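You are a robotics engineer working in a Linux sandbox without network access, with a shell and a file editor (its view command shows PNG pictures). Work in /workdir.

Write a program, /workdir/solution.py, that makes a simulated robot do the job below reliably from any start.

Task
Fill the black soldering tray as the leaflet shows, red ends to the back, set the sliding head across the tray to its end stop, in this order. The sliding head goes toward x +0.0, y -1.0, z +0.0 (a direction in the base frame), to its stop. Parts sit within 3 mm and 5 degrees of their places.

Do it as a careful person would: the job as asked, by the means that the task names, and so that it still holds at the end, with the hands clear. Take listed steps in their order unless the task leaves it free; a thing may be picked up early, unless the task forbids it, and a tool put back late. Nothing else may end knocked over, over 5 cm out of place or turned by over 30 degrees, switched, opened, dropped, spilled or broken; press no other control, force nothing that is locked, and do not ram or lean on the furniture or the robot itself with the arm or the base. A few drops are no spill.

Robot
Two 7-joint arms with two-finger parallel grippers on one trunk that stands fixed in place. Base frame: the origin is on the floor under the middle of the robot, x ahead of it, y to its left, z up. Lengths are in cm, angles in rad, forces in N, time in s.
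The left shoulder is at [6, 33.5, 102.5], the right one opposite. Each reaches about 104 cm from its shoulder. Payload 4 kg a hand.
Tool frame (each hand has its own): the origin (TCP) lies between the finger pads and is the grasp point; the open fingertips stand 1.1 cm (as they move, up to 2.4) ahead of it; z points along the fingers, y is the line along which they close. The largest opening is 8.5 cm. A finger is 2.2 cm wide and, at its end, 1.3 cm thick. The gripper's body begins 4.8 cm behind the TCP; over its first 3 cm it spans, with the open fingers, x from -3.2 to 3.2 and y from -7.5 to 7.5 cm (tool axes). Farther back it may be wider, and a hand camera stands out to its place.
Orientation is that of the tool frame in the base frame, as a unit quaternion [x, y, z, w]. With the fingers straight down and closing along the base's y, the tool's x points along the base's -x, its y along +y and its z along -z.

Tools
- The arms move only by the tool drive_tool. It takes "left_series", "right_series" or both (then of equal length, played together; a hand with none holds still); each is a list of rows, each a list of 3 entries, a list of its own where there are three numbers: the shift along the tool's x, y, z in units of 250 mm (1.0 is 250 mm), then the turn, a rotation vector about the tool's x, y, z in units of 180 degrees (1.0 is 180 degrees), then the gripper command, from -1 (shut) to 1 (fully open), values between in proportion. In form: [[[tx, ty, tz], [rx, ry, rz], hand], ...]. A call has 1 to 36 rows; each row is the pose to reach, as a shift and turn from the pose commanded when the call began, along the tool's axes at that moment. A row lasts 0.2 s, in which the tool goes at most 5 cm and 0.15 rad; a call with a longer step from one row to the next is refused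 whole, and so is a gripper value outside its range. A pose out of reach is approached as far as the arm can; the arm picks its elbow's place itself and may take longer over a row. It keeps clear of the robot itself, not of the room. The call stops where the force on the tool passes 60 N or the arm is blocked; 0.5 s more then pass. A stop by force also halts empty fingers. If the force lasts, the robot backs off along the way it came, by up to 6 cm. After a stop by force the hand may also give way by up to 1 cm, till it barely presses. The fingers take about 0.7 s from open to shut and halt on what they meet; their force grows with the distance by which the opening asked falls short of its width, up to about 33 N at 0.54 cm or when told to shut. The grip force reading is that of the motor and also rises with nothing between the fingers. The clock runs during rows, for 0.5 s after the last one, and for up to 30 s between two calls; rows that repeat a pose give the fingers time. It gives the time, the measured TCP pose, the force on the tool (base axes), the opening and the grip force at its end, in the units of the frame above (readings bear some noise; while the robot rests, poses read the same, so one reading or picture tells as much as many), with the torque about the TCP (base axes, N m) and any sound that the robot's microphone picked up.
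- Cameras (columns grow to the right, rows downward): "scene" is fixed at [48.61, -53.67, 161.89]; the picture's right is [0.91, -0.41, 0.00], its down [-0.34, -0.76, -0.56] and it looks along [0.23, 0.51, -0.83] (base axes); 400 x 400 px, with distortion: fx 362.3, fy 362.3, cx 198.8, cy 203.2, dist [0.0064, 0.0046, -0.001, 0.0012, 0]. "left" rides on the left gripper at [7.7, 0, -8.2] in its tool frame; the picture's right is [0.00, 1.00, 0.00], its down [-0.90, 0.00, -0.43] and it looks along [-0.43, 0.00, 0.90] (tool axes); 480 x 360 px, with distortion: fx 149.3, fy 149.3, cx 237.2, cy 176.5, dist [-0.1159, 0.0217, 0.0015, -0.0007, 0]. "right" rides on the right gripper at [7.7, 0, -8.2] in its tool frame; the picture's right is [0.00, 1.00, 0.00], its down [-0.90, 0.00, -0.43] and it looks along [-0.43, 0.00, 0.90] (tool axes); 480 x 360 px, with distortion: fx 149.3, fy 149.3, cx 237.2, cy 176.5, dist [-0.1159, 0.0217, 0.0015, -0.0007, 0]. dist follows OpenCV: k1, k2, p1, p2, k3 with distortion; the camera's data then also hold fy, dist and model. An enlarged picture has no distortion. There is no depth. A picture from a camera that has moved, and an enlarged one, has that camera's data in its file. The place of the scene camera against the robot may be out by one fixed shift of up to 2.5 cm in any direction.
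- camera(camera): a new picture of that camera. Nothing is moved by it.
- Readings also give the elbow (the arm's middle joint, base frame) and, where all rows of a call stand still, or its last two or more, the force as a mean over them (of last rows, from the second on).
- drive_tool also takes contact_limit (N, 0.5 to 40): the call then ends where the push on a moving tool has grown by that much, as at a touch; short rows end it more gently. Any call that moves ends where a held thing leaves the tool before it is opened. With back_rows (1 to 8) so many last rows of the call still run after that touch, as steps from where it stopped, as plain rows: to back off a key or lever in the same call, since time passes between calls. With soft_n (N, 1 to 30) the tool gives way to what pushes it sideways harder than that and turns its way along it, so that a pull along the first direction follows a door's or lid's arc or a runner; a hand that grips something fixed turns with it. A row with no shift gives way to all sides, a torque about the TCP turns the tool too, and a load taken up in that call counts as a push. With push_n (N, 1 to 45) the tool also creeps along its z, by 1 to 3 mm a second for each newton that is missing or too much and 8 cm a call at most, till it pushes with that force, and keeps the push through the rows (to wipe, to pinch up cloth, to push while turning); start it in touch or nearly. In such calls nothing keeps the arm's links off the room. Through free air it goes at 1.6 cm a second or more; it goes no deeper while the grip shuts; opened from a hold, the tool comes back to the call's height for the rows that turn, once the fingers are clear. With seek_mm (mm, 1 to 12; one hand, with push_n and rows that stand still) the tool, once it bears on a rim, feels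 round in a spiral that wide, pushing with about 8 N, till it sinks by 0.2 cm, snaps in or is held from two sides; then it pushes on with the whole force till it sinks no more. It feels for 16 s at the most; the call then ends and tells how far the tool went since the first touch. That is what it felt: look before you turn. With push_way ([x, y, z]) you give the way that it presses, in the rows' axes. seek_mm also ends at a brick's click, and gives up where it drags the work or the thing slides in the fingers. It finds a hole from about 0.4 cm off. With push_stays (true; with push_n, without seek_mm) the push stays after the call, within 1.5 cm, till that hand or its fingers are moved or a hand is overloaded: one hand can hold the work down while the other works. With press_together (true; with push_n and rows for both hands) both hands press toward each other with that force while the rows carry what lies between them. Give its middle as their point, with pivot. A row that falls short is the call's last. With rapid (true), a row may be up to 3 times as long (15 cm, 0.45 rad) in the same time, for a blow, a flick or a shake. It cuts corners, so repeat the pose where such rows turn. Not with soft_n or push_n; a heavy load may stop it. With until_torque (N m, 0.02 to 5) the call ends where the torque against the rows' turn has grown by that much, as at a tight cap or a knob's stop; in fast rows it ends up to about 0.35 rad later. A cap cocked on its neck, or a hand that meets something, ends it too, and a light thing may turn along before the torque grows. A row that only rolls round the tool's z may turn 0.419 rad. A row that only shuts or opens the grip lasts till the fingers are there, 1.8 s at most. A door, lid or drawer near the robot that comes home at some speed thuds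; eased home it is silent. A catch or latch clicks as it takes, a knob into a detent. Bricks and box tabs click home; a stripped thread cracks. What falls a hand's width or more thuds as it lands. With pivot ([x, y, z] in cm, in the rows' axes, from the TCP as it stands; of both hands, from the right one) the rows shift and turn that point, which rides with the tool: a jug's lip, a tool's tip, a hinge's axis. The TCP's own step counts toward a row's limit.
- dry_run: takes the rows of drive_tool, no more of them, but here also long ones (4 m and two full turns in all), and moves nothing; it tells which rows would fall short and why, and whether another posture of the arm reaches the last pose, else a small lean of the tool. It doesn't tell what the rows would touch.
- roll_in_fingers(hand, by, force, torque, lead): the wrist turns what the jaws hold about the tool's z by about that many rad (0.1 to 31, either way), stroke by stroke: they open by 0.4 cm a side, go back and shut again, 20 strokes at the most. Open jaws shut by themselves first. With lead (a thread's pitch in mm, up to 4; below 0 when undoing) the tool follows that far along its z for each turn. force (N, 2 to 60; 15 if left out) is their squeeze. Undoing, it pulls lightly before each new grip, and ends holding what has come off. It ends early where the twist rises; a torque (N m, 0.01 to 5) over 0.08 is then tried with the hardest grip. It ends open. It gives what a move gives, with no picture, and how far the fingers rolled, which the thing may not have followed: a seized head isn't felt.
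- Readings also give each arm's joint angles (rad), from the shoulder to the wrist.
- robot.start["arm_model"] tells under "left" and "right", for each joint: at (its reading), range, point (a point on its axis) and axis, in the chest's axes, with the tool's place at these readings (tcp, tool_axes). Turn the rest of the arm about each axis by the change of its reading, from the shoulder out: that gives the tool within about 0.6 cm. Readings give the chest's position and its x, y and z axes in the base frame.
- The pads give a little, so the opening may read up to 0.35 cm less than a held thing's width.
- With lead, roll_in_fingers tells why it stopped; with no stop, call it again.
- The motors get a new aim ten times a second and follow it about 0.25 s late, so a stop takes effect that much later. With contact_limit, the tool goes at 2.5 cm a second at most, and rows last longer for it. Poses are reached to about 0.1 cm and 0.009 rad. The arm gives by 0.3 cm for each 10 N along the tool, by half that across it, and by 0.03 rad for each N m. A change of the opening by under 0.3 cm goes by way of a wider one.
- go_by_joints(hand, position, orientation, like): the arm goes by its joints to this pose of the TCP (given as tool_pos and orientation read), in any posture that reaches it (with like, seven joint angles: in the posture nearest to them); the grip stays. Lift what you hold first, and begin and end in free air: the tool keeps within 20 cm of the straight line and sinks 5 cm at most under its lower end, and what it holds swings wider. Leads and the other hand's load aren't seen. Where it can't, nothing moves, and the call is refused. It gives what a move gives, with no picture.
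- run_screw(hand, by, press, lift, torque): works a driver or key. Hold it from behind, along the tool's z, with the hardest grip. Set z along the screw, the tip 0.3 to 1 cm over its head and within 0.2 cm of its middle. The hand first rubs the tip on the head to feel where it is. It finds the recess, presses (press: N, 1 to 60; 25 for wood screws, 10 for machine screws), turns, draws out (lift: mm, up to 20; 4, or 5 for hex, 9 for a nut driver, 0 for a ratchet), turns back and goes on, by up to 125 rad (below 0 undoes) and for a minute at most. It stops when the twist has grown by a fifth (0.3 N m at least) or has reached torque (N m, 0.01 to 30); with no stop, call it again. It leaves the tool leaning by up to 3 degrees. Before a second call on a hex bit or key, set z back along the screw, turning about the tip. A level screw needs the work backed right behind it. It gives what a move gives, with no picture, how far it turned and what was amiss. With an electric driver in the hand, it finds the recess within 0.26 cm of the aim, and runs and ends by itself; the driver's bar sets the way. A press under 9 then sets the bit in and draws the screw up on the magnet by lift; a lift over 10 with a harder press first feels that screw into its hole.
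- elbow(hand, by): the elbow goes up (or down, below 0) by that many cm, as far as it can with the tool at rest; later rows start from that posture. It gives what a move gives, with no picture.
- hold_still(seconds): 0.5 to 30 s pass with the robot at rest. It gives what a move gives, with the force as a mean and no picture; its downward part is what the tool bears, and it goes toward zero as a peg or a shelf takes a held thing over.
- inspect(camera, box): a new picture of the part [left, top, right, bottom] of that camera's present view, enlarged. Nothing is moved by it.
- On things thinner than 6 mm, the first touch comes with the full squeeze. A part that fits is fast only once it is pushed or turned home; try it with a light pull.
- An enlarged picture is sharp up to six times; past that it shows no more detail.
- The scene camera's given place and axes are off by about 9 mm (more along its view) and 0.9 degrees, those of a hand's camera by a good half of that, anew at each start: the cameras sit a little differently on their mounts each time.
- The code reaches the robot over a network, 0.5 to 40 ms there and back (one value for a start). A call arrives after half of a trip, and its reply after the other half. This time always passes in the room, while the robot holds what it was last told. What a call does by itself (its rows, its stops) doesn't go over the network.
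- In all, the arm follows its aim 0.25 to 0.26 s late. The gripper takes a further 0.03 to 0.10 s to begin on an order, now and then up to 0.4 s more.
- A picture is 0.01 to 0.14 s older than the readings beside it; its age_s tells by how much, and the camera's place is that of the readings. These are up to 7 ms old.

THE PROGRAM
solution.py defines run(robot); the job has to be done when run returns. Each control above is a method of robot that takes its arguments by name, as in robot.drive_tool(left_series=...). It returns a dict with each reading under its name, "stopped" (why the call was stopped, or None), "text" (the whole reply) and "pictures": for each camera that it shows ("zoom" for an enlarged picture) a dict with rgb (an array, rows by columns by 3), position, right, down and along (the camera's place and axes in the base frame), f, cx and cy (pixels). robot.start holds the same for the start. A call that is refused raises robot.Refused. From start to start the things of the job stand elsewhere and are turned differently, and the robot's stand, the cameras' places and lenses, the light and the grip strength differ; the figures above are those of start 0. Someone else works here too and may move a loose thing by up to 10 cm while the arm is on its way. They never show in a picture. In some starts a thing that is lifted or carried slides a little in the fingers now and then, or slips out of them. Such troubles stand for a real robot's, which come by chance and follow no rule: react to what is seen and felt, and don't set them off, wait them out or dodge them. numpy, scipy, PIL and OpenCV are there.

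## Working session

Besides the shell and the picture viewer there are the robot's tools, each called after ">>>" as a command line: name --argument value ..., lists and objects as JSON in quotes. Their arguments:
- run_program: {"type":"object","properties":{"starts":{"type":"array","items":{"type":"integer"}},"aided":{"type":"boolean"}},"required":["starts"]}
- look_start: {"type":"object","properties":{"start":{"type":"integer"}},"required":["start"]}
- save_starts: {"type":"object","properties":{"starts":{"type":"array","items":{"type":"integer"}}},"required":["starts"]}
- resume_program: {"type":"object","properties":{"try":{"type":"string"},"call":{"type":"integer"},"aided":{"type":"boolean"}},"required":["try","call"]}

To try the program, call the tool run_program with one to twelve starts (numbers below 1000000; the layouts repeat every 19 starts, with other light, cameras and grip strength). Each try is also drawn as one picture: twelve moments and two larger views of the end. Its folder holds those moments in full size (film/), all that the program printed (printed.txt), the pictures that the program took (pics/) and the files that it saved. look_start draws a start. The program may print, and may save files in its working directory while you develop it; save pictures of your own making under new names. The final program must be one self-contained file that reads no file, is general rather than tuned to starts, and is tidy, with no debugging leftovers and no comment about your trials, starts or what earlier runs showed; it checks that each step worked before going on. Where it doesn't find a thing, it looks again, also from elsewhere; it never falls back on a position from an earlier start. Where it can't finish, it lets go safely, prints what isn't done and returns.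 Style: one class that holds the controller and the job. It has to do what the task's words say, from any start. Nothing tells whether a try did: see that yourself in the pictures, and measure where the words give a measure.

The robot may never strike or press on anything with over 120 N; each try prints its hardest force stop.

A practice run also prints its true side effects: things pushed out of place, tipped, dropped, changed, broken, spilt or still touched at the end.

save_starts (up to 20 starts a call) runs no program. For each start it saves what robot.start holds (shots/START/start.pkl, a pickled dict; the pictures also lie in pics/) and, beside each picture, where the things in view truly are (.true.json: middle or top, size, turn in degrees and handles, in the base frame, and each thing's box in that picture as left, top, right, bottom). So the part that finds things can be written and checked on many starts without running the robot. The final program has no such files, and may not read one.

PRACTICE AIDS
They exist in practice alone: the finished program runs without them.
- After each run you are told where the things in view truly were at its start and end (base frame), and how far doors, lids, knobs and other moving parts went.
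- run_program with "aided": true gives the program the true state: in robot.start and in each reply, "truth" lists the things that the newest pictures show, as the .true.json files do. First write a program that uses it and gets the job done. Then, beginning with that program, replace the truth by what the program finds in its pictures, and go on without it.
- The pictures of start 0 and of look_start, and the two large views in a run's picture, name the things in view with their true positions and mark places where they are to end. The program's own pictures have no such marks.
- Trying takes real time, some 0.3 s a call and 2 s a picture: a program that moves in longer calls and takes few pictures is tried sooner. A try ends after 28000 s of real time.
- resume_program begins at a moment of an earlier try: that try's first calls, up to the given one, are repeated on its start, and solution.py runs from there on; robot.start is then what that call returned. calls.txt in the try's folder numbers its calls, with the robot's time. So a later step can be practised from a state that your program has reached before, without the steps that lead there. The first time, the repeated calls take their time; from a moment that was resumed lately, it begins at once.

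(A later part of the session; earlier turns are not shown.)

```bash
cd /workdir; cat dev/src/d_robot.py
```

```text
# ---------------------------------------------------------------- the job

class Mishap(Exception):
    """A step did not go as planned."""


class TrayJob:
    POSTURE = [0.3, 0.5, -0.1, 1.4, 0.0, 1.1, -0.3]
    ABOVE, HOVER = (0, 0, 4.2), (0, 0, 3.4)
    SPOTS = [(-14, 8), (-14, 28), (-14, -10), (0, 35), (17, 27), (0, -32), (0, 8), (0, -8), (-14, -30),
             (14, 40), (14, -36), (-6, 46), (-4, -44)]

    def __init__(self, robot):
        self.robot = robot
        self.state = robot.start
        self.lens = {hand: robot.start["pictures"][hand] for hand in HANDS}
        self.mount = {hand: MOUNT for hand in HANDS}
        self.tool = {hand: self.reading(hand) for hand in HANDS}
        self.averaged = {hand: 1 for hand in HANDS}
        self.asked = {hand: FULL_OPENING for hand in HANDS}
        self.hand = "left"
        self.tray = self.held = self.sought = None
        self.ground, self.searches = GROUND, 0
        self.loose, self.vacated, self.failed = [], [], []
        self.slots = [Record(model=model, pose=pose, filled=False) for model, pose in
                      [(PANEL, flat((ROWS[0], y, -.32))) for y in COLUMNS]
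                      + [(PANEL, flat((ROWS[1], y, -.32))) for y in COLUMNS[::-1]]
                      + [(LINK, flat((0, y, .53), 90)) for y in COLUMNS]
                      + [(BAR, flat((x, 0, .43), 90)) for x in ROWS]]

    # ------------------------------------------------------------ plain moves of the working hand

    def reading(self, hand):
        return frame(self.state[f"{hand}_tool_pos"], Rotation.from_quat(self.state[f"{hand}_orientation"]).as_rotvec())

    def here(self):
        return self.tool[self.hand]

    def opening(self):
        return float(np.clip(self.state[f"{self.hand}_gripper_width"], 0, FULL_OPENING))

    def arrive(self, aim):
        """Take in a move's result. The arm is steadier than its readings, so they only nudge the known pose."""
        hand, reading = self.hand, self.reading(self.hand)
        arrived = not self.state["stopped"] and distance(reading, aim) < .7 and angle(reading, aim) < 3
        self.averaged[hand] = min(self.averaged[hand] + 1, 15) if arrived else 1
        nudge = twist(inv(aim) @ reading) / self.averaged[hand]
        self.tool[hand] = aim @ frame(nudge[:3], nudge[3:])
        if self.held and self.opening() < self.held.narrowest:
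            self.held = None
            raise Mishap("a part slipped out of the fingers")
        return arrived

    def command(self, control, **arguments):
        try:
            return getattr(self.robot, control)(**arguments)
        except self.robot.Refused as refusal:
            raise Mishap(f"the robot refused a call ({refusal})") from refusal

    def drive(self, poses, **options):
        """Drive through some poses, one row each; tells whether the tool got to the last."""
        grip = 2 * self.asked[self.hand] / FULL_OPENING - 1
        for first in range(0, len(poses), 36):
            batch = poses[first:first + 36]
            steps = [twist(inv(self.here()) @ pose) for pose in batch]
            rows = [[(step[:3] / 25).tolist(), (step[3:] / np.pi).tolist(), grip] for step in steps]
            self.state = self.command("drive_tool", **{f"{self.hand}_series": rows}, **options)
            if not self.arrive(batch[-1]):
                return False
        return True

    def move(self, goal):
        return self.drive(between(self.hand, self.here(), goal) + [goal])

    def feel(self, legs, force, wobble=0.0, soft=30):
        """Creep along some legs, each a goal and a step, until something is touched; gives the distance left.

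        A touch counts once it stops the tool a second time at the same place. The arm follows its rows
        most exactly in the soft mode, which is by default so stiff that it does not give way.
        """
        poses = [self.here()]
        for goal, step in legs:
            start = poses[-1]
            way = twist(inv(start) @ goal)
            count = int(max(norm(way[:3]) / step, norm(way[3:]) / .05)) + 1
            poses += [start @ frame(way[:3] * k / count, way[3:] * k / count) for k in range(1, count + 1)]
        for k in range(2, count):
            poses[-k] = shifted(poses[-k], wobble * np.array([np.cos(k), np.sin(k), 0]))
        while len(poses) > 1:
            before = self.here()
            if self.drive(poses[1:], contact_limit=force, soft_n=soft) or distance(before, self.here()) < .3:
                break
            poses = poses[max(1, np.argmin([distance(pose, self.here()) for pose in poses])):]
        return float((self.here() - goal)[:3, 3] @ unit((start - goal)[:3, 3]))

    def set_opening(self, opening):
        if opening != self.asked[self.hand] or abs(opening - self.opening()) > .3:
            self.asked[self.hand] = opening
            self.drive([self.here()])

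    def home_pose(self):
        return leaning((46, 35 * SIDE[self.hand], 105), 0, 10)

    def untwist(self):
        """Bring the arm into the posture from which it works."""
        goal = self.home_pose()
        self.state = self.command("go_by_joints", hand=self.hand, position=goal[:3, 3].tolist(), like=self.POSTURE,
                                  orientation=Rotation.from_matrix(goal[:3, :3]).as_quat().tolist())
        self.arrive(goal)

    def use(self, hand):
        """Make a hand the working one, once the other is out of the way."""
        if hand != self.hand:
            self.travel(self.home_pose())
            self.hand = hand

    # ------------------------------------------------------------ travelling

    def room(self, tool, boxes, opening=None):
        """How far the hand, with what it holds, stays from some boxes in the tray's frame."""
        points = gripper_skin(round(opening or max(self.opening(), self.asked[self.hand]), 1))
        if self.held and not opening:
            points = np.vstack([points, carry(self.held.hold, skin(self.held.model.bounds, 1))])
        return gap(carry(inv(self.tray) @ tool, points), boxes)

    def is_free(self, start, goal, tight):
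        """Whether a straight way keeps clear of things; near some tight places, it need only be no tighter."""
        def needed(pose):
            return min(1, *(room - .2 + .08 * distance(pose, end) for end, room in tight))

        longest = max(REACH, stretch(self.hand, start), stretch(self.hand, goal)) + .01
        return all(stretch(self.hand, pose) < longest and self.room(pose, CLUTTER) > needed(pose)
                   for pose in between(self.hand, start, goal, 1.5))

    def stations(self, pose):
        """Places by way of which the hand may come to a pose or leave it."""
        side, (x, y, z) = SIDE[self.hand], self.on_tray(pose)
        shifts = [(0, 0, 2), (0, 0, 5), (0, 0, 10), (-3, 0, 16), (-5, 0, 24)]
        shifts += [(-5, 0, 2), (-10, 0, 2), (0, 4 * side, 0), (-.7, 4 * side, 1), (-1.5, 9 * side, 1)]
        shifts += [(front - x, aside - y, max(0, 4.5 - z))
                   for front, aside in product((-9.5, -13), (y, 14, 34 * side, 42 * side))]
        places = [shifted(pose, shift) for shift in shifts] + [pose @ frame((0, 0, -back)) for back in (8, 16, 24)]
        return [place for place in places if stretch(self.hand, place) < REACH + .3 and self.room(place, CLUTTER) > .8]

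    def route(self, goal):
        """Tool poses along the shortest and lowest way found that keeps clear of the machine."""
        start = self.here()
        tight = [(end, self.room(end, CLUTTER)) for end in (start, goal)]
        places = [start, goal, *self.stations(start), *self.stations(goal), self.home_pose()]
        queue, reached = [(0, 0, [0])], set()
        while queue:
            _, length, way = heappop(queue)
            last = places[way[-1]]
            if way[-1] in reached or reached and not self.is_free(places[way[-2]], last, tight):
                continue
            if last is goal:
                legs = [between(self.hand, places[a], places[b]) for a, b in zip(way, way[1:])]
                return sum(legs, []) + [goal]
            reached.add(way[-1])
            for k, place in enumerate(places):
                further = length + 3 + norm((place - last)[:3, 3] * (1, 1, 7 if self.held else 1))
                heappush(queue, (further + distance(place, goal), further, way + [k]))
        raise Mishap("there is no clear way for the hand")

    def withdraw(self):
        """Feel the way up into the open, if the hand is down among things."""
        if self.room(self.here(), CLUTTER) < 1:
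            places = [shifted(self.here(), (0, 0, 3.8)), self.here() @ frame((0, 0, -4.5))]
            self.feel([(max(places, key=lambda place: min(1, self.room(place, MACHINE))), .5)], 12)

    def travel(self, goal):
        """Go to a pose; an arm that gets stuck on the way is brought back into its usual posture first."""
        if self.drive(self.route(goal)):
            return
        self.withdraw()
        self.drive(self.route(shifted(self.here(), (self.home_pose() - self.here())[:3, 3])))
        if distance(self.here(), self.home_pose()) < 8:
            self.untwist()
        if not self.drive(self.route(goal)):
            raise Mishap("the arm did not get through")

    # ------------------------------------------------------------ looking

    def look(self, point, radius):
        """An enlarged picture of the surroundings of a point."""
        lens, tool = self.lens[self.hand], self.here()
        world = inv(tool @ self.mount[self.hand])
        x, y, depth = carry(world, point)
        off = np.array([x, y]) / depth
        squeeze = 1 + lens["dist"][0] * (off @ off) + lens["dist"][1] * (off @ off) ** 2
        size = np.array(lens["rgb"].shape[1::-1])
        half = size / size[1] * np.clip(lens["f"] * np.arctan(radius / depth), 27, size[1] / 2 - 1)
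        middle = np.clip((lens["cx"], lens["cy"]) + lens["f"] * off * squeeze, half, size - half)
        box = [int(side) for side in (*(middle - half), *(middle + half))]
        picture = self.command("inspect", camera=self.hand, box=box)["pictures"]["zoom"]
        rgb = cv2.GaussianBlur(picture["rgb"].astype(np.float32), (0, 0), .7)
        screens = [(tool, gripper_boxes(self.opening()))] + ([] if self.tray is None else [(self.tray, MACHINE)])
        return Record(image=np.log(rgb + 20), hsv=cv2.cvtColor(rgb.astype(np.uint8), cv2.COLOR_RGB2HSV),
                      focus=picture["f"], centre=np.array([picture["cx"], picture["cy"]]), world=world,
                      eye=inv(world)[:3, 3], tool=tool, screens=screens)

    def viewpoints(self, point, away, leans=(20, 30, 40, 50), yaws=(0, -30, 30, -60, 60, -90)):
        """Tool poses from which the camera sees a point from so far away."""
        sight = carry(MOUNT, away * unit(np.array([0, -.12, 1])))
        for lean, yaw in product(leans, yaws):
            pose = leaning((0, 0, 0), yaw * SIDE[self.hand], lean)
            pose[:3, 3] = point - carry(pose, sight)
            eye, aim = carry(inv(self.tray), [(pose @ MOUNT)[:3, 3], point])
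            if (stretch(self.hand, pose) < REACH - .8 and self.room(pose, CLUTTER) > 1.2
                    and not crosses(eye, aim[None], grown(MACHINE, .8))[0]):
                yield pose

    def find_fingertips(self):
        """The pose of the point between the open fingertips, in the camera's frame."""
        best = Record(quality=0)
        for x, y in ((62, 38), (56, 44), (66, 30), (58, 22)):
            self.move(leaning((x, y * SIDE[self.hand], 104), 0, 28))
            model, tips = pads_model(self.opening()), self.here() @ frame((0, 0, fingertip(self.opening())))
            view = self.look(carry(tips, (0, 0, -.7)), 5.5)
            view.screens = []
            tips, _ = sweep(view, model, [tips @ frame((0, 0, z)) for z in np.arange(-2, 2.1, .2)], 1.5, .1)
            tips, quality = fit([view], model, tips, (1, 1, 1, .003, .003, .03), (.25, .12, .06))
            self.note("pads", quality, twist(inv(view.tool) @ tips))
            if quality > best.quality:
                best = Record(quality=quality, pose=view.world @ tips)
            if quality > .8:
                break
        if best.quality < .5:
            raise Mishap("the camera does not show the fingers")
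        return best.pose

    def find_tray(self):
        """Search the bench for the tray, from one place after another."""
        for x, y in ((52, 8), (52, -5), (58, 25), (45, 12)):
            self.move(leaning((x, y * SIDE[self.hand], 104), 0, 25))
            guess = flat((x + 18, 0, 76))
            view = self.look(guess[:3, 3], 35)
            pose, _ = sweep(view, TRAY.border, [guess @ flat(yaw=yaw) for yaw in range(-15, 16, 5)], 22, .6)
            pose, quality = fit([view], TRAY.border, pose, (3, 3, 3, .005, .005, .1), (1.5, 1, .5, .3))
            self.note("tray", quality, twist(pose))
            if quality > .55:
                return pose
        raise Mishap("the tray is not to be found")

    def calibrate(self):
        """Work out how the camera sits on the hand, and where the tray stands, from views of fingers and tray."""
        side, sightings = SIDE[self.hand], []
        tips, tips_on_tool = self.find_fingertips(), np.array([0, 0, fingertip(self.opening())])
        first = self.mount[self.hand] = shifted(MOUNT, tips_on_tool - (MOUNT @ tips)[:3, 3])
        if self.tray is None:
            self.tray = self.find_tray()
        for place, yaw, lean in (((-6, 3, 11), 0, 20), ((-1, 2, 11), -90, 22), ((-6, 2, 11), -170, 5),
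                                 ((-8, 6, 9), -30, 30), ((-5, 4, 10), 45, 12)):
            self.travel(leaning(carry(self.tray, np.multiply(place, (1, side, 1))), yaw * side, lean))
            view = self.look(self.tray[:3, 3], 15)
            pose, _ = sweep(view, TRAY, [shifted(self.tray, (0, 0, z)) for z in (0, -.4, .4, -.8, .8)], 1.6, .2)
            pose, quality = fit([view], TRAY, pose, (1, 1, 1, .01, .01, .03), (.3, .2, .12, .06))
            self.note("sighting", quality, twist(pose))
            if quality > .5:
                sightings.append((view.tool, view.world @ pose))
            if len(sightings) == 4:
                break
        if len(sightings) < 3:
            raise Mishap("the tray is not seen well enough")

        def unpack(x):
            return first @ frame(x[:3], x[3:6]), flat(x[6:9], x[9])

        def misses(x):
            mount, tray = unpack(x)
            seen = [twist(inv(tray) @ tool @ mount @ pose) * (1, 1, 1, 15, 15, 30) for tool, pose in sightings]
            fingers = twist(mount @ tips)
            return np.concatenate([*seen, 3 * (fingers[:3] - tips_on_tool), [fingers[3:] @ (-18, 0, 24)]])

        result = least_squares(misses, np.r_[np.zeros(6), self.tray[:3, 3], 0], loss="soft_l1", f_scale=.1)
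        self.mount[self.hand], self.tray = unpack(result.x)
        self.note("calib", self.hand, result.x, np.sqrt((result.fun[:-4].reshape(-1, 6) ** 2).mean(0)), len(sightings), result.fun[-4:])
```

```bash
cd /workdir; sed -n 258,325p dev/src/b_models.py
```

```text
TRAY, PANEL, LINK, BAR = tray_model(), panel_model(), link_model(), bar_model()

# The rail with its stops, the sliding head at the start of its way, and the leaflet's corner behind them.
HEAD_START, HEAD_STOP = 23, -18
RAIL = np.array([(10, 13, -24, 27.5, -2.1, 3.6), (10.2, 12.8, -24, -21.6, 3, 5.1), (10.2, 12.8, 25.6, 26.9, 3, 5.1)])
SPOOL = [(10.15 - 2.55 * np.cos(a), 10.15 + 2.55 * np.cos(a), 21.4, 24.6, 8.6, 11.2 + 2.55 * np.sin(a + .2))
         for a in np.arange(8) * .2]
HEAD = np.array([(9.2, 13.7, 20.5, 25.5, 1.3, 4.7), (10.1, 12.8, 21.7, 24.3, 4.7, 8.6), (0, 12.8, 21.7, 24.3, 7, 8.6),
                 (9.5, 10.7, 21.1, 24.9, 7.4, 11.9), (-1.9, 7.1, 21.1, 24.9, 7.1, 11.7), (-1.5, 4.5, 20, 25.5, 1.6, 9),
                 (-1.5, 1.5, 21.5, 24.5, 11.5, 17), (-2, 2, 21, 25, 17, 18.1), *SPOOL])
MACHINE = np.vstack([RAIL, HEAD, (21, 60, -26, 14, -2, 25)])
FIXTURES = np.vstack([MACHINE, TRAY.boxes])
# The bench, the machine's plate and the tray's floor.
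GROUND = np.array([(-90, 90, -90, 90, -9, BENCH), (-7.8, 13.5, -23.2, 28.3, -9, PLATE),
                   (-7.4, 7.4, -15, 15, -9, FLOOR)])
# The piece of the rack, with its two ribs, under a panel that lies on it.
RACK = np.array([(-3.4, 3.4, -3.4, 3.4, -2, -1.1), *mirrored([(1.6, 2.1, -3.4, 3.4, -2, -.15)], 0)])
# What stands at the sides of the bench, and all that a travelling hand keeps clear of.
NEIGHBOURS = np.array([(-13, -3, -60, -44, -2, 5), (-21, 60, -90, -53, -2, 14), (-21, 60, 49, 90, -2, -.6)])
CLUTTER = np.vstack([grown(MACHINE, .7), NEIGHBOURS, (-21, 60, -90, 90, -9, -.6), (-7.4, 7.4, -15, 15, -2, 1.7)])


# ---------------------------------------------------------------- taking and leaving parts

def is_tumbled(part):
    return part.model is LINK and part.pose[2, 2] < .96


def footing(link, yaw=0.0):
    """A level frame under a link, given in the link's own frame, and the link's corners in that level frame."""
    corners = np.vstack([skin(box, np.inf) for box in LINK.boxes])
    level = inv(link.pose) @ flat((*link.pose[:2, 3], carry(link.pose, corners)[:, 2].min()), yaw)
    return level, carry(inv(level), corners)


def sweeps(link):
    """Ways to set one finger of the wide-open hand behind a link, to sweep it out of a corner."""
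    level, ways = footing(link)[0], []
    aside, tip = FULL_OPENING / 2 - 1 - .3 * is_tumbled(link), fingertip(FULL_OPENING)
    for yaw, lean, side in product(range(0, 360, 10), range(10, 51, 2), (1, -1)):
        turn = leaning((0, 0, 0), yaw, lean)
        x, y, _ = carry(turn, (-.6, side * aside, tip - .3))
        tool = level @ shifted(turn, (-x, -y, .17 - carry(turn, (-1.1, 0, tip))[2]))
        ways.append(Record(tool=tool, width=None, opening=FULL_OPENING, bite=.35, up=level[:3, 2],
                           cost=8 + lean / 20 + 22 * is_tumbled(link), sweep=-2.7 * side * tool[:3, 1]))
    return ways


def square_grasps(link):
    """Ways to pinch a link that has fallen over, by its ends or, clear of its feet, by its walls."""
    yaws, ways = [a + b for a in (0, 180) for b in (0, 12, -12, 24, -24)], []
    for axis, half in ((0, .7), (1, .42)):
        x, y, z = link.pose[:3, axis]
        if abs(z) > .45 or axis == 1 and link.pose[2, 2] < -.6:
            continue
        level, corners = footing(link, np.degrees(np.arctan2(-x, y)))
        for grasp in grasps((-.7, .7, -half, half, 0, corners[:, 2].max()), (.2,), yaws, ROLLS, best_lean=0):
            tool = level @ grasp.tool
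            pad = carry(tool, [(x, 0, fingertip(2 * half) - back) for x, back in product((1.1, -1.1), (0, 1.5))])
            lift = max(0, -.5 - pad[:, 2].min()) * axis
            if lift < .8:
                grasp.tool, grasp.up, grasp.cost = shifted(tool, (0, 0, lift)), level[:3, 2], 2 + grasp.cost
                grasp.opening = round(grasp.opening + .9 * axis, 1)
                ways.append(grasp)
    return ways
```

```bash
cd /workdir; sed -n 1,300p dev/src/e_job.py
```

```text
    # ------------------------------------------------------------ finding loose parts

    def on_tray(self, pose):
        """A pose's position in the tray's frame."""
        return carry(inv(self.tray), pose[:3, 3])

    def known(self, model):
        return [part for part in self.loose if part.model is model]

    def forget(self, parts):
        self.loose = [part for part in self.loose if all(part is not other for other in parts)]

    def seated(self, model):
        return [self.tray @ slot.pose for slot in self.slots if slot.filled and slot.model is model]

    def accounted_for(self, model):
        """The poses of all parts of one kind that are in their slots or known to lie elsewhere."""
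        return self.seated(model) + [part.pose for part in self.known(model)]

    def enter(self, model, pose, examined):
        """List a loose part, unless it is accounted for already or cannot be where it seems to be."""
        x, y, z = self.on_tray(pose)
        new = all(distance(pose, other) > 1 for other in self.accounted_for(model))
        if new and x < 32 and abs(y) < 52 and BENCH - .5 < z < 6 and gap(np.array([[x, y, 0]]), RAIL) > 0:
            self.loose.append(Record(model=model, pose=pose, examined=examined))

    def notice(self, view, model):
        """Take a closer look at each patch in a view that may be an unknown part of some kind."""
        height = self.tray[2, 3] + BENCH + 1.3
        marks = [carry(self.tray, (7.15, y, -.36)) for y in COLUMNS if model is PANEL]
        screens = [(pose, grown(BAR.boxes, .4)) for pose in self.seated(BAR)]
        for patch, place, yaw in patches(view, model, height, screens):
            points = marks + [carry(pose, patch.centre) for pose in self.accounted_for(model)]
            if any(norm(on_level(view, pixels(view, point), height)[0] - place) < .8 for point in points):
                continue
            closer = self.look(place, 3 + model.bounds[1] + .8 * patch.centre[0])
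            pose, quality = identify(closer, model, patch, place, yaw)
            self.note("identify", model.name, quality, twist(pose))
            if quality > .65:
                self.enter(model, self.grounded(view, model, pose), examined=False)

    def surfaced(self, view, bar):
        """A bar's pose without its roll, moved toward the camera until it is not sunk into what lies under it."""
        bar = flat(bar[:3, 3], heading(bar)) @ frame(turn=(0, -np.arcsin(bar[2, 0]), 0))
        supports, nearer = np.vstack([self.ground, TRAY.slab]), unit(view.eye - bar[:3, 3])
        poses = [shifted(bar, step * nearer) for step in np.arange(0, 7, .2)]
        points = skin(BAR.bounds, 1)
        return next((pose for pose in poses if gap(carry(inv(self.tray) @ pose, points), supports) > -.3), bar)

    def grounded(self, view, model, pose):
        """A pose set upright and moved along the line of sight onto the bench, if the part seems to stand there."""
        level = self.tray[2, 3] + BENCH - model.bounds[4]
        place = on_level(view, pixels(view, pose[:3, 3]), level)[0]
        upright = flat(.25 * pose[:3, 3] + .75 * place, heading(pose))
        apart = gap(carry(inv(self.tray) @ upright, skin(model.bounds, 1)), self.ground[1:]) > -.1
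        if model is BAR:
            return upright if apart and pose[2, 3] < level + 1 else self.surfaced(view, pose)
        standing = model is LINK and apart and pose[2, 2] > .99 and abs(pose[2, 3] - level) < 1
        return upright if standing else pose

    def examine(self, part):
        """Settle from several slanting views how a tumbled link lies; one view often leaves that open."""
        point, views = part.pose[:3, 3], []
        self.forget([part])
        self.use("left" if self.on_tray(part.pose)[1] > -5 else "right")
        self.asked[self.hand] = FULL_OPENING
        for yaw in (0, -50, -100, 50, -150):
            pose = next(self.viewpoints(point, 17, (-5, 10, 25, 45), (yaw,)), None)
            if pose is not None and len(views) < 3:
                self.travel(pose)
                views.append(self.look(point, 4))
        if not views:
            return
        pose, quality = reconcile(views, part.model, point)
        self.note("EXAMINE", quality, len(views), pose[:3, 3], "tilt", np.degrees(np.arccos(pose[2, 2])))
        if quality > .62:
            self.enter(part.model, pose, examined=True)

    def examine_all(self):
        for part in self.known(LINK):
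            if is_tumbled(part) and not part.examined:
                self.examine(part)

    def missing(self, model):
        """How many parts of one kind are neither in their slots nor known to lie elsewhere."""
        return sum(slot.model is model for slot in self.slots) - len(self.accounted_for(model))

    def survey(self, model, likeliest):
        """Look over the bench, from the likeliest place on, until all parts of one kind are accounted for.

        After a fruitless search, the next one looks from other sides.
        """
        away, variant = 28 + .42 * model.bounds[1], self.searches % 3
        for spot in sorted(self.SPOTS, key=lambda spot: norm(np.subtract(spot, likeliest))):
            if self.missing(model) <= 0:
                return
            with suppress(Mishap):
                self.use("left" if spot[1] > 0 else "right")
                point = carry(self.tray, (*spot, BENCH))
                poses = list(islice(self.viewpoints(point, away), 2 * variant + 1))
                if poses:
                    self.asked[self.hand] = FULL_OPENING
                    self.travel(poses[-1])
                    self.notice(self.look(point, away - 12.5), model)
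                    self.examine_all()

    def take_stock(self):
        """Find all loose parts, and note where the rack stands from the panels that lie on it."""
        for model in (BAR, LINK, PANEL):
            self.survey(model, model.usual)
        places = [self.on_tray(part.pose) for part in self.known(PANEL)]
        pieces = [RACK + np.repeat((x, y, -.85), 2) for x, y, z in places if x < -10 and z > -1.4]
        self.ground = np.vstack([GROUND, *pieces])

    # ------------------------------------------------------------ choosing a part and a grasp

    def wrist_turn(self, hand, start, goal):
        return np.degrees(abs(attitude(hand, goal) - attitude(hand, start))[2])

    def placing(self, hand, start, slot, hold, width, margin=1.0, swings=(0,)):
        """The nearest pose, in the tray's frame, in which a part that is held in some way can be set into a slot."""
        targets = [slot.pose @ flat(yaw=turn) for turn in slot.model.turns]
        targets.sort(key=lambda target: self.wrist_turn(hand, start, self.tray @ target @ inv(hold)))
        for target in [target @ frame(turn=swing * hold[1, :3]) for target, swing in product(targets, swings)]:
            tool = self.tray @ target @ inv(hold)
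            if (tool[2, 2] < -.55 and tool[2, 0] > -.4 and reaches(hand, shifted(tool, self.ABOVE))
                    and self.room(tool, MACHINE, width) > margin and self.room(tool, TRAY.boxes, width) > .08
                    and self.room(tool, GROUND, width) > -.15):
                return target
        return None

    def carrying(self, hand, tool, slot, grasp):
        """What it costs to bring a part from a grasp into a slot, with a fresh grasp on the way if need be."""
        hold = pinched(inv(grasp.tool))
        target = self.placing(hand, tool, slot, hold, grasp.width, 2.5)
        if target is None:
            _, tilt, fall = set_down(frame(), slot.model, hold, grasp.width)
            return 4 + tilt / 10 + 4 * (tilt > 42) + 2 * fall
        return self.wrist_turn(hand, tool, self.tray @ target @ inv(hold)) / 150

    def leeway(self, tool, opening, part):
        """How far the open hand stays from everything but the part that it is after."""
        points = carry(tool, gripper_skin(opening))
        others = [(other.pose, other.model.boxes) for other in self.loose if other is not part]
        others += [(self.tray @ slot.pose, slot.model.boxes) for slot in self.slots if slot.filled]
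        others = [other for other in others if distance(other[0], tool) < 7 + other[1].max()]
        return min(gap(carry(inv(pose), points), boxes) for pose, boxes in [(self.tray, FIXTURES), *others])

    def way_out(self, hand, tool, grasp, part):
        """The roomiest straight way from a grasp up into the open, and the room along it."""
        def room(way):
            rooms = [self.leeway(shifted(tool, way * share), grasp.opening, part) for share in (.15, .3, .5, .75, 1)]
            return min(.9, *rooms)

        back, aside = -tool[:3, 2], np.array([0, SIDE[hand], 0])
        ways = [4.2 * unit(way) for way in (part.pose[:3, :3] @ grasp.up, back, back + (.4, 0, 0), back + .4 * aside)]
        rooms = [room(way) if way[2] > 2 and reaches(hand, shifted(tool, way)) else -9 for way in ways]
        return ways[np.argmax(rooms)], max(rooms)

    def plan(self, slot, parts, hands=HANDS):
        """The best part for a slot, and the hand and grasp with which to take it."""
        best = Record(cost=45, part=None)
        for (part, ways), hand in product([(part, ways_to_take(part)) for part in parts], hands):
            middle = self.on_tray(part.pose)
            base = (norm(middle - slot.pose[:3, 3]) / 25 + .5 * (hand != self.hand)
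                    + max(0, -SIDE[hand] * middle[1]) / 10 + max(0, -SIDE[hand] * slot.pose[1, 3]) / 10)
            for grasp in ways:
                cost, tool = base + grasp.cost, part.pose @ grasp.tool
                if cost > best.cost:
                    break
                if (not reaches(hand, tool) or tool[2, 2] > -.55
                        or self.room(tool, self.ground, grasp.width or grasp.opening) < -.12):
                    continue
                room = self.leeway(tool, grasp.opening, part)
                cost += sum(4 for other in self.failed if distance(tool, other) < 1 and angle(tool, other) < 12)
                cost += 3 * max(0, -tool[2, 0] - .2)
                if cost + crowding(room) < best.cost and grasp.width:
                    cost += self.carrying(hand, tool, slot, grasp)
                if cost + crowding(room) < best.cost:
                    way, room_out = self.way_out(hand, tool, grasp, part)
                    cost += crowding(min(room, room_out))
                    if cost < best.cost:
                        best = Record(cost=cost, part=part, hand=hand, grasp=grasp, way=way, room=min(room, room_out))
        return best if best.part else None

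    # ------------------------------------------------------------ picking up

    def best_seen(self, model, pose):
        """Where to look for a part under the hand; of a bar, the end on the camera's side has to be in view."""
        along = pose[:3, 0] * (self.here()[:3, 0] @ pose[:3, 0])
        return pose[:3, 3] + 6 * along * (model is BAR)

    def sight(self, part):
        """A part's pose as seen from close by, or None if it is no longer there."""
        model = part.model
        view = self.look(self.best_seen(model, part.pose), 3.5 + .8 * model.bounds[1])
        turns, tilt = np.arange(-2, 3) * 5 / model.bounds[1], .02 if part.pose[2, 2] > .995 else .1
        for edges in model.close_ups or [model]:
            rolls = np.unique(np.arange(-3, 4) * edges.sway)
            guesses = [part.pose @ flat(yaw=turn) @ frame(turn=(roll, 0, 0)) for turn, roll in product(turns, rolls)]
            pose, quality = locate(view, edges, guesses, 1.0, (.5, .5, .3, max(tilt, edges.sway), tilt, .2))
            self.note("sight", quality, twist(inv(part.pose) @ pose))
            if quality > .78:
                break
        if quality < (.5 if part.examined else .78):
            part.examined = False
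            for patch, place, yaw in patches(view, model, part.pose[2, 3]):
                if norm((place - carry(part.pose, patch.centre))[:2]) < 1.2 + patch.play:
                    pose, quality = best_of([(pose, quality), identify(view, model, patch, place, yaw)])
                    self.note("resight", quality, twist(inv(part.pose) @ pose))
        return self.grounded(view, model, pose) if quality > .5 else None

    def grip(self, part, grasp):
        """Shut the fingers on a part. It counts as held if it has the right width; a tumbled link has many."""
        self.set_opening(0)
        self.forget([part])
        narrowest, widest = (.55, 2.5) if is_tumbled(part) else (grasp.width - .35, grasp.width + .25)
        if narrowest < self.opening() < widest:
            self.held = Record(model=part.model, width=self.opening(), narrowest=narrowest - .2,
                               hold=pinched(inv(self.here()) @ part.pose))
            self.vacated.append(part)
        else:
            self.set_opening(grasp.opening)

    def sweep_out(self, part, grasp):
        """Close the fingers most of the way, at an even height, so that one of them pushes a link along."""
        start = self.here()
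        for opening in (7.6, 6.4, 4.8, 2.4):
            self.drive([start @ frame((0, 0, fingertip(FULL_OPENING) - fingertip(opening)))])
            self.set_opening(opening)
        self.set_opening(3.2)
        part.pose, part.examined = part.pose @ frame(grasp.sweep), False

    def pick(self, plan):
        """Take a part up, unless it turns out to lie elsewhere than thought, or has to be swept out first."""
        part, grasp = plan.part, plan.grasp
        self.note("PLAN", plan.hand, part.model.name, part.pose[:3, 3], "cost", plan.cost, "room", plan.room, "att", np.degrees(attitude(plan.hand, part.pose @ grasp.tool)).round(), grasp.width, grasp.opening, plan.way)
        self.use(plan.hand)
        self.set_opening(grasp.opening if grasp.width else 2)
        self.failed.append(part.pose @ grasp.tool)
        self.sought = part.pose
        self.travel(shifted(part.pose @ grasp.tool, plan.way))
        self.set_opening(grasp.opening)
        pose = self.sight(part)
        if pose is None:
            self.forget([part])
            raise Mishap(f"a {part.model.name} is not where it was")
        tool = pose @ grasp.tool
        moved, part.pose = distance(pose, part.pose) > .7 or angle(pose, part.pose) > 12, pose
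        room = self.leeway(tool, grasp.opening, part)
        self.note("room now", room, "stretch", stretch(self.hand, tool))
        if moved or room < min(plan.room, .5) - .15 or stretch(self.hand, tool) > REACH + .25:
            part.examined = part.examined and not moved
            self.failed.pop()
            return
        legs = [(shifted(tool, .85 * plan.way), .4), (shifted(tool, .45 * plan.way), .4), (tool, .18)]
        left = self.feel(legs, 4) if room > .6 else self.feel(legs, 7, soft=3)
        self.note("approach left", left)
        down = left < 1.3 * grasp.bite
        if down and grasp.width:
            self.grip(part, grasp)
        elif down:
            self.sweep_out(part, grasp)
        above = shifted(self.here(), plan.way * (1 - left / norm(plan.way)))
        if self.feel([(above, .5)], 12, soft=30 if room > .6 else 5) > 3 and self.held:
            self.let_go()
        if self.held or down and not grasp.width:
            self.failed.pop()
        else:
            raise Mishap(f"a {part.model.name} could not be gripped")

    def take_over(self, bar, giver, slot):
        """Grip a bar beside the hand that holds it out, in a way that suits a slot; gives the new hold, or None."""
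        def cost(grasp):
            tool = bar @ grasp.tool
            apart = gap(carry(inv(giver) @ tool, gripper_skin(3.2)), gripper_boxes(3.2))
            target = self.placing(self.hand, tool, slot, inv(grasp.tool), grasp.width, 2)
            strain = 10 if target is None else max(0, stretch(self.hand, self.tray @ target @ grasp.tool) - REACH + 4)
            return grasp.cost + 2 * strain + 100 * (apart < 1.8 or not reaches(self.hand, tool))

        grasp = min(BAR.handovers, key=cost).tool
        self.set_opening(3.2)
        self.travel(bar @ shifted(grasp, self.ABOVE))
        view = self.look(self.best_seen(BAR, bar), 15)
        bar, quality = locate(view, BAR.seated, [bar], 1.0, (.5, .5, .03, .01, .003, .05))
        self.note("held out", quality, twist(inv(view.tool) @ bar), twist(grasp))
        if quality < .5 or self.feel([(bar @ shifted(grasp, (0, 0, 2)), .4), (bar @ grasp, .2)], 4) > .5:
            return None
        self.set_opening(0)
        if not BAR.narrow < self.opening() < 1.65:
            return None
        return Record(model=BAR, width=self.opening(), narrowest=.85, hold=pinched(inv(self.here()) @ bar))

    def hand_over(self, slot):
        """A bar that feels narrow is held by its holed faces; pass it to the other hand, a quarter turn round."""
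        giver, taker = HANDS[::SIDE[self.hand]]
        given, taken = self.held, None
        hold, roll = given.hold @ flat(yaw=180 * (given.hold[0, 0] < 0)), SIDE[giver] * np.pi / 4
        self.travel(self.tray @ frame((-4, -6, 4.8), (-roll, 0, 0)) @ inv(hold))
        try:
```

```bash
cd /workdir; sed -n 300,570p dev/src/e_job.py; cat dev/src/z_run.py
```

```text
        try:
            self.hand, self.held = taker, None
            taken = self.take_over(self.tool[giver] @ hold @ frame(turn=(2 * roll, 0, 0)), self.tool[giver], slot)
        finally:
            self.hand, keeper = (giver, taker) if taken else (taker, giver)
            self.set_opening(3.2)
            self.move(self.here() @ frame((0, 0, -6)))
            self.use(keeper)
            self.held = taken or given
        if not taken:
            raise Mishap("the other hand did not get hold of a bar")

    # ------------------------------------------------------------ setting down

    def look_at_slot(self, slot, pose):
        """A view of a part at or over its slot, and the tray's pose as that view shows it."""
        model = slot.model
        view = self.look(self.best_seen(model, pose) + (0, 0, -1), 4 + (.7 if model is BAR else .55) * model.bounds[1])
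        screens = [(pose, model.bounds[None])]
        screens += [(self.tray @ other.pose, other.model.bounds[None]) for other in self.slots if other.filled]
        tray, quality = locate(view, TRAY, [self.tray], .4, (.3, .3, .2, .0005, .0005, .02), screens)
        self.note("local tray", quality, twist(inv(self.tray) @ tray))
        return view, tray if quality > .5 else self.tray

    def check_hold(self, view):
        """Measure how the part sits in the fingers; tells whether it could be made out."""
        model, hold = self.held.model, self.held.hold
        edges, ways = model.gripped or model, [unit(np.cross(view.tool[:3, 1], (0, 0, 1)))]
        across, reach = abs(hold[1, :3]) > .7, min(1.3, .2 * model.bounds[1])
        spread = np.r_[np.where(across, .1, (reach, reach, reach / 4)), np.where(across, .03, .01)]
        pose, quality = locate(view, edges, [view.tool @ hold], reach, spread, ways=ways)
        self.note("hold", quality, twist(inv(view.tool @ hold) @ pose), twist(inv(view.tool) @ pose)[:3])
        if quality < .82:
            slips = [shifted(view.tool @ hold @ frame(turn=tilt * hold[1, :3]), (0, 0, -drop))
                     for drop, tilt in product(np.arange(-1, 7) * .17, np.arange(-4, 5) * model.swing)]
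            slid, fitting = locate(view, edges, slips, reach, spread * (1, 1, 2, 2, 2, 1), ways=ways)
            self.note("wide hold", fitting, twist(inv(view.tool @ hold) @ slid))
            if fitting > max(.65, quality + .15):
                pose, quality = slid, fitting
        if quality > .55:
            self.held.hold = inv(view.tool) @ pose
        return quality > .55

    def let_go(self):
        """Open the fingers wider than any of the part, and draw them off it."""
        span = np.ptp(carry(self.held.hold, skin(self.held.model.bounds, np.inf))[:, 1])
        self.held = None
        self.set_opening(max(span, self.opening()) + .45)
        self.feel([(shifted(self.here(), (0, 0, 3.8)), .5)], 12)

    def line_up(self, slot):
        """Bring the held part over its slot; gives the tool pose that will seat it, or None if there is none."""
        tray, looked_from = self.tray, None
        swings = (0, .05, -.05, .1, -.1) if slot.model is LINK else (0,)
        for _ in range(5):
            target = self.placing(self.hand, self.here(), slot, self.held.hold, self.held.width, swings=swings)
            if target is None:
                break
            tool = tray @ target @ inv(self.held.hold)
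            hover = shifted(tool, self.HOVER)
            if looked_from is not None and distance(looked_from, hover) < .7 and angle(looked_from, hover) < 3:
                return tool
            if distance(self.here(), hover) > 1.5 or angle(self.here(), hover) > 10:
                self.travel(shifted(tool, self.ABOVE))
            self.feel([(hover, .5)], 4)
            view, tray = self.look_at_slot(slot, self.here() @ self.held.hold)
            if not self.check_hold(view):
                break
            looked_from = view.tool
        return None

    def insert(self, slot):
        """Lower the held part into its slot, wobbling it if it catches; tells whether it went in."""
        aside = self.tray[:3, 0] * .2 * np.sign(slot.pose[0, 3]) * (slot.model is PANEL)
        for wobble in (.1 * (slot.model is BAR), .1, .15, .1):
            tool = self.line_up(slot)
            if tool is None:
                break
            legs = [(shifted(tool, aside + (0, 0, 2.3)), .4)]
            if slot.model is PANEL:
                legs += [(shifted(tool, aside + (0, 0, .9)), .25), (shifted(tool, (0, 0, .65)), .15)]
            left = self.feel(legs + [(shifted(tool, (0, 0, -.12)), .06 if wobble else .11)], 8 if wobble else 5, wobble)
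            self.note("INSERT", slot.model.name, "wobble", wobble, "left", left)
            if left < .35:
                self.let_go()
                return True
            self.feel([(shifted(self.here(), (0, 0, 3.5 - left)), .5)], 12)
        return False

    def suits_for_leaving(self, tool):
        """Whether the held part can be left at a tool pose, and taken well from there even if it falls over."""
        pose = tool @ self.held.hold
        corners, top = carry(pose, skin(self.held.model.bounds, 1)), pose[:3, 2]
        again = leaning(pose[:3, 3] + (0, 0, 2), np.degrees(np.arctan2(-top[1], -top[0])), 45)
        tools = [tool, again] if top[2] < .75 else [tool]
        raised = GROUND[1] if self.held.model is PANEL and top[2] > .9 else self.ground[1:]
        return (all(reaches(self.hand, shifted(tool, self.ABOVE)) for tool in tools)
                and all(self.leeway(tool, round(self.held.width + 1.5, 1), None) > 1 for tool in tools)
                and self.room(tool, self.ground, self.held.width) > -.15 and self.room(tool, NEIGHBOURS) > 1
                and gap(carry(inv(self.tray), corners), np.vstack([MACHINE, NEIGHBOURS, raised])) > 1
                and all(gap(carry(inv(part.pose), corners), part.model.boxes) > 2 for part in self.loose))

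    def put_aside(self):
        """Set the held part down on a free place, as nearly upright as the hand can, to seek and take it afresh."""
        model, hand, hold = self.held.model, self.hand, self.held.hold
        places = [part.pose @ flat(yaw=yaw) for part in self.vacated for yaw in (0, 180)
                  if part.model is model is not LINK and part.pose[2, 2] > .998 and self.on_tray(part.pose)[0] < 10]
        places += [self.tray @ flat((x, SIDE[hand] * y, BENCH - model.bounds[4]), yaw)
                   for x, y, yaw in product((5, -1, -6), (34, 38, 41), range(0, 360, 30))]
        tools = [set_down(place, model, hold, self.held.width)[0] for place in places]
        tools.sort(key=lambda tool: distance(tool, self.here()) + self.wrist_turn(hand, self.here(), tool) / 8)
        tool = next(filter(self.suits_for_leaving, tools), None)
        if tool is None:
            raise Mishap("there is no free place on the bench")
        self.note("ASIDE", (tool @ hold)[:3, 3], "tilt", np.degrees(np.arccos(min(1, (tool @ hold)[2, 2]))), "att", np.degrees(attitude(hand, tool)).round())
        self.travel(shifted(tool, self.ABOVE))
        self.feel([(shifted(tool, (0, 0, 1.5)), .4), (shifted(tool, (0, 0, -.8)), .12)], 3)
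        self.sought = self.here() @ hold
        self.failed.append(self.here())
        self.forget(self.known(model))
        self.let_go()

    def looks_seated(self, slot):
        """Whether the hand's camera shows a part lying true in a slot."""
        view, tray = self.look_at_slot(slot, self.tray @ slot.pose)
        edges = slot.model.seated or slot.model
        pose, quality = locate(view, edges, [tray @ slot.pose], .4, (.3, .3, .1, .03, .03, .1))
        off, corners = inv(tray @ slot.pose) @ pose, skin(slot.model.bounds, np.inf)
        worst = norm(carry(off, corners) - corners, axis=1).max()
        self.note("SEATED", slot.model.name, quality, worst, twist(off))
        return quality > .55 and worst < (.6 if slot.model is BAR else .33) and abs(twist(off)[5]) < np.radians(4)

    def is_seated(self, slot):
        """Check a slot from where the hand is and, in doubt, from better places."""
        if self.looks_seated(slot):
            return True
        self.asked[self.hand] = FULL_OPENING
        for pose in islice(self.viewpoints((self.tray @ slot.pose)[:3, 3], 17 + slot.model.bounds[1]), 0, 4, 3):
            self.travel(pose)
            if self.looks_seated(slot):
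                return True
        return False

    def fetch(self, slot):
        """Look for parts that suit a slot, as far as need be, and take one up; strays on the tray come first."""
        model = slot.model
        self.examine_all()
        self.survey(model, self.on_tray(self.sought)[:2])
        self.searches += self.missing(model) > 0
        strays = [part for part in self.known(model) if norm(self.on_tray(part.pose)[:2] / (10.5, 18), np.inf) < 1]
        inside = [part for part in strays if distance(part.pose, self.tray @ slot.pose) < .6]
        if inside and self.is_seated(slot):
            slot.filled = True
            self.forget(inside)
            return
        plan = self.plan(slot, strays) or self.plan(slot, self.known(model))
        if plan is None:
            self.forget(self.known(model))
            self.searches += 1
        else:
            self.pick(plan)

    def fill(self, slot):
        """Get a part into a slot, starting over after any mishap."""
        self.sought, self.searches = self.tray @ flat((*slot.model.usual, 0)), 0
        for _ in range(20):
            try:
                if not self.held:
                    self.fetch(slot)
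                if self.held and slot.model is BAR and self.held.width < BAR.narrow:
                    self.hand_over(slot)
                if self.held and self.insert(slot):
                    self.sought = self.here()
                    slot.filled = self.is_seated(slot)
                elif self.held:
                    self.put_aside()
            except Mishap as mishap:
                self.note("MISHAP", mishap)
                self.sought = self.here()
                self.withdraw()
            if slot.filled:
                return
        raise Mishap(f"a {slot.model.name} would not go into its place")

    def fill_all(self, model):
        """Fill the slots for one kind of part, and look them over once more before they get covered."""
        slots = [slot for slot in self.slots if slot.model is model]
        for _ in range(3):
            for slot in slots:
                if not slot.filled:
                    self.fill(slot)
            self.asked[self.hand] = FULL_OPENING
            self.travel(next(self.viewpoints(self.tray[:3, 3], 24)))
            for slot in slots:
                slot.filled = self.is_seated(slot)
            if all(slot.filled for slot in slots):
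                return
        raise Mishap(f"a {model.name} does not stay in its place")

    # ------------------------------------------------------------ the head

    def handle_grip(self, along):
        return self.tray @ leaning((0, along, 17.2), -30, 30)

    def find_head(self, likely):
        """How far along the rail the head stands, going by its yellow spool; the likeliest place is tried first."""
        for along in [likely, *range(HEAD_START, HEAD_STOP - 1, -8)]:
            self.move(shifted(self.handle_grip(along), (-3, 0, 7)))
            view = self.look(carry(self.tray, (10, along, 11)), 12)
            spots = np.argwhere(coloured(view, (58, 90), 70))[:, ::-1]
            points = carry(inv(self.tray), on_level(view, spots, self.tray[2, 3] + 12.5))
            places = points[(abs(points[:, 0] - 10.2) < 3) & (abs(points[:, 1] - along) < 9), 1]
            if len(places) > 100:
                low, high = np.percentile(places, (3, 97))
                self.note("HEAD", len(places), low, high)
                if 2.3 < high - low < 5:
                    return (low + high) / 2
        raise Mishap("the head is not to be found")

    def slide_head(self):
        """Take the head by its handle and ease it along the rail to its stop."""
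        self.use("left")
        self.asked[self.hand] = FULL_OPENING
        self.travel(shifted(self.handle_grip(HEAD_START), (-3, 0, 7)))
        along = self.find_head(HEAD_START)
        for _ in range(4):
            self.move(shifted(self.handle_grip(along), (-3, 0, 7)))
            if self.feel([(self.handle_grip(along), .5)], 6) < .5:
                self.set_opening(0)
            felt_stop = False
            if 2.4 < self.opening() < 4.5:
                self.feel([(self.handle_grip(min(along, HEAD_STOP + 1)), .5)], 25, soft=10)
                felt_stop = self.feel([(self.handle_grip(HEAD_STOP - 1.2), .1)], 10, soft=10) > .3
            self.set_opening(FULL_OPENING)
            self.move(shifted(self.here(), (-3, 0, 7)))
            along = self.find_head(self.on_tray(self.here())[1])
            if felt_stop and along < HEAD_STOP + .6:
                self.move(self.home_pose())
                return
        raise Mishap("the head did not get to its stop")

    # ------------------------------------------------------------ the whole job

    def give_up(self):
        """Set down whatever is held, and take the hand away."""
        for step in (self.withdraw, lambda: self.held and self.put_aside(), lambda: self.travel(self.home_pose())):
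            try:
                step()
            except Mishap as mishap:
                print(f"While clearing up, {mishap}.")

    def run(self):
        try:
            for self.hand in HANDS:
                self.untwist()
            for hand in HANDS[::-1]:
                self.use(hand)
                self.calibrate()
            self.take_stock()
            for model in (PANEL, LINK, BAR):
                self.fill_all(model)
            self.slide_head()
            print("Done: the tray is filled and the head stands at its stop.")
        except Mishap as mishap:
            missing = ", ".join(slot.model.name for slot in self.slots if not slot.filled) or "none"
            print(f"Not done: {mishap}. Parts not in place: {missing}. The head is not at its stop.")
            if self.tray is not None:
                self.give_up()


def run(robot):
    TrayJob(robot).run()
```

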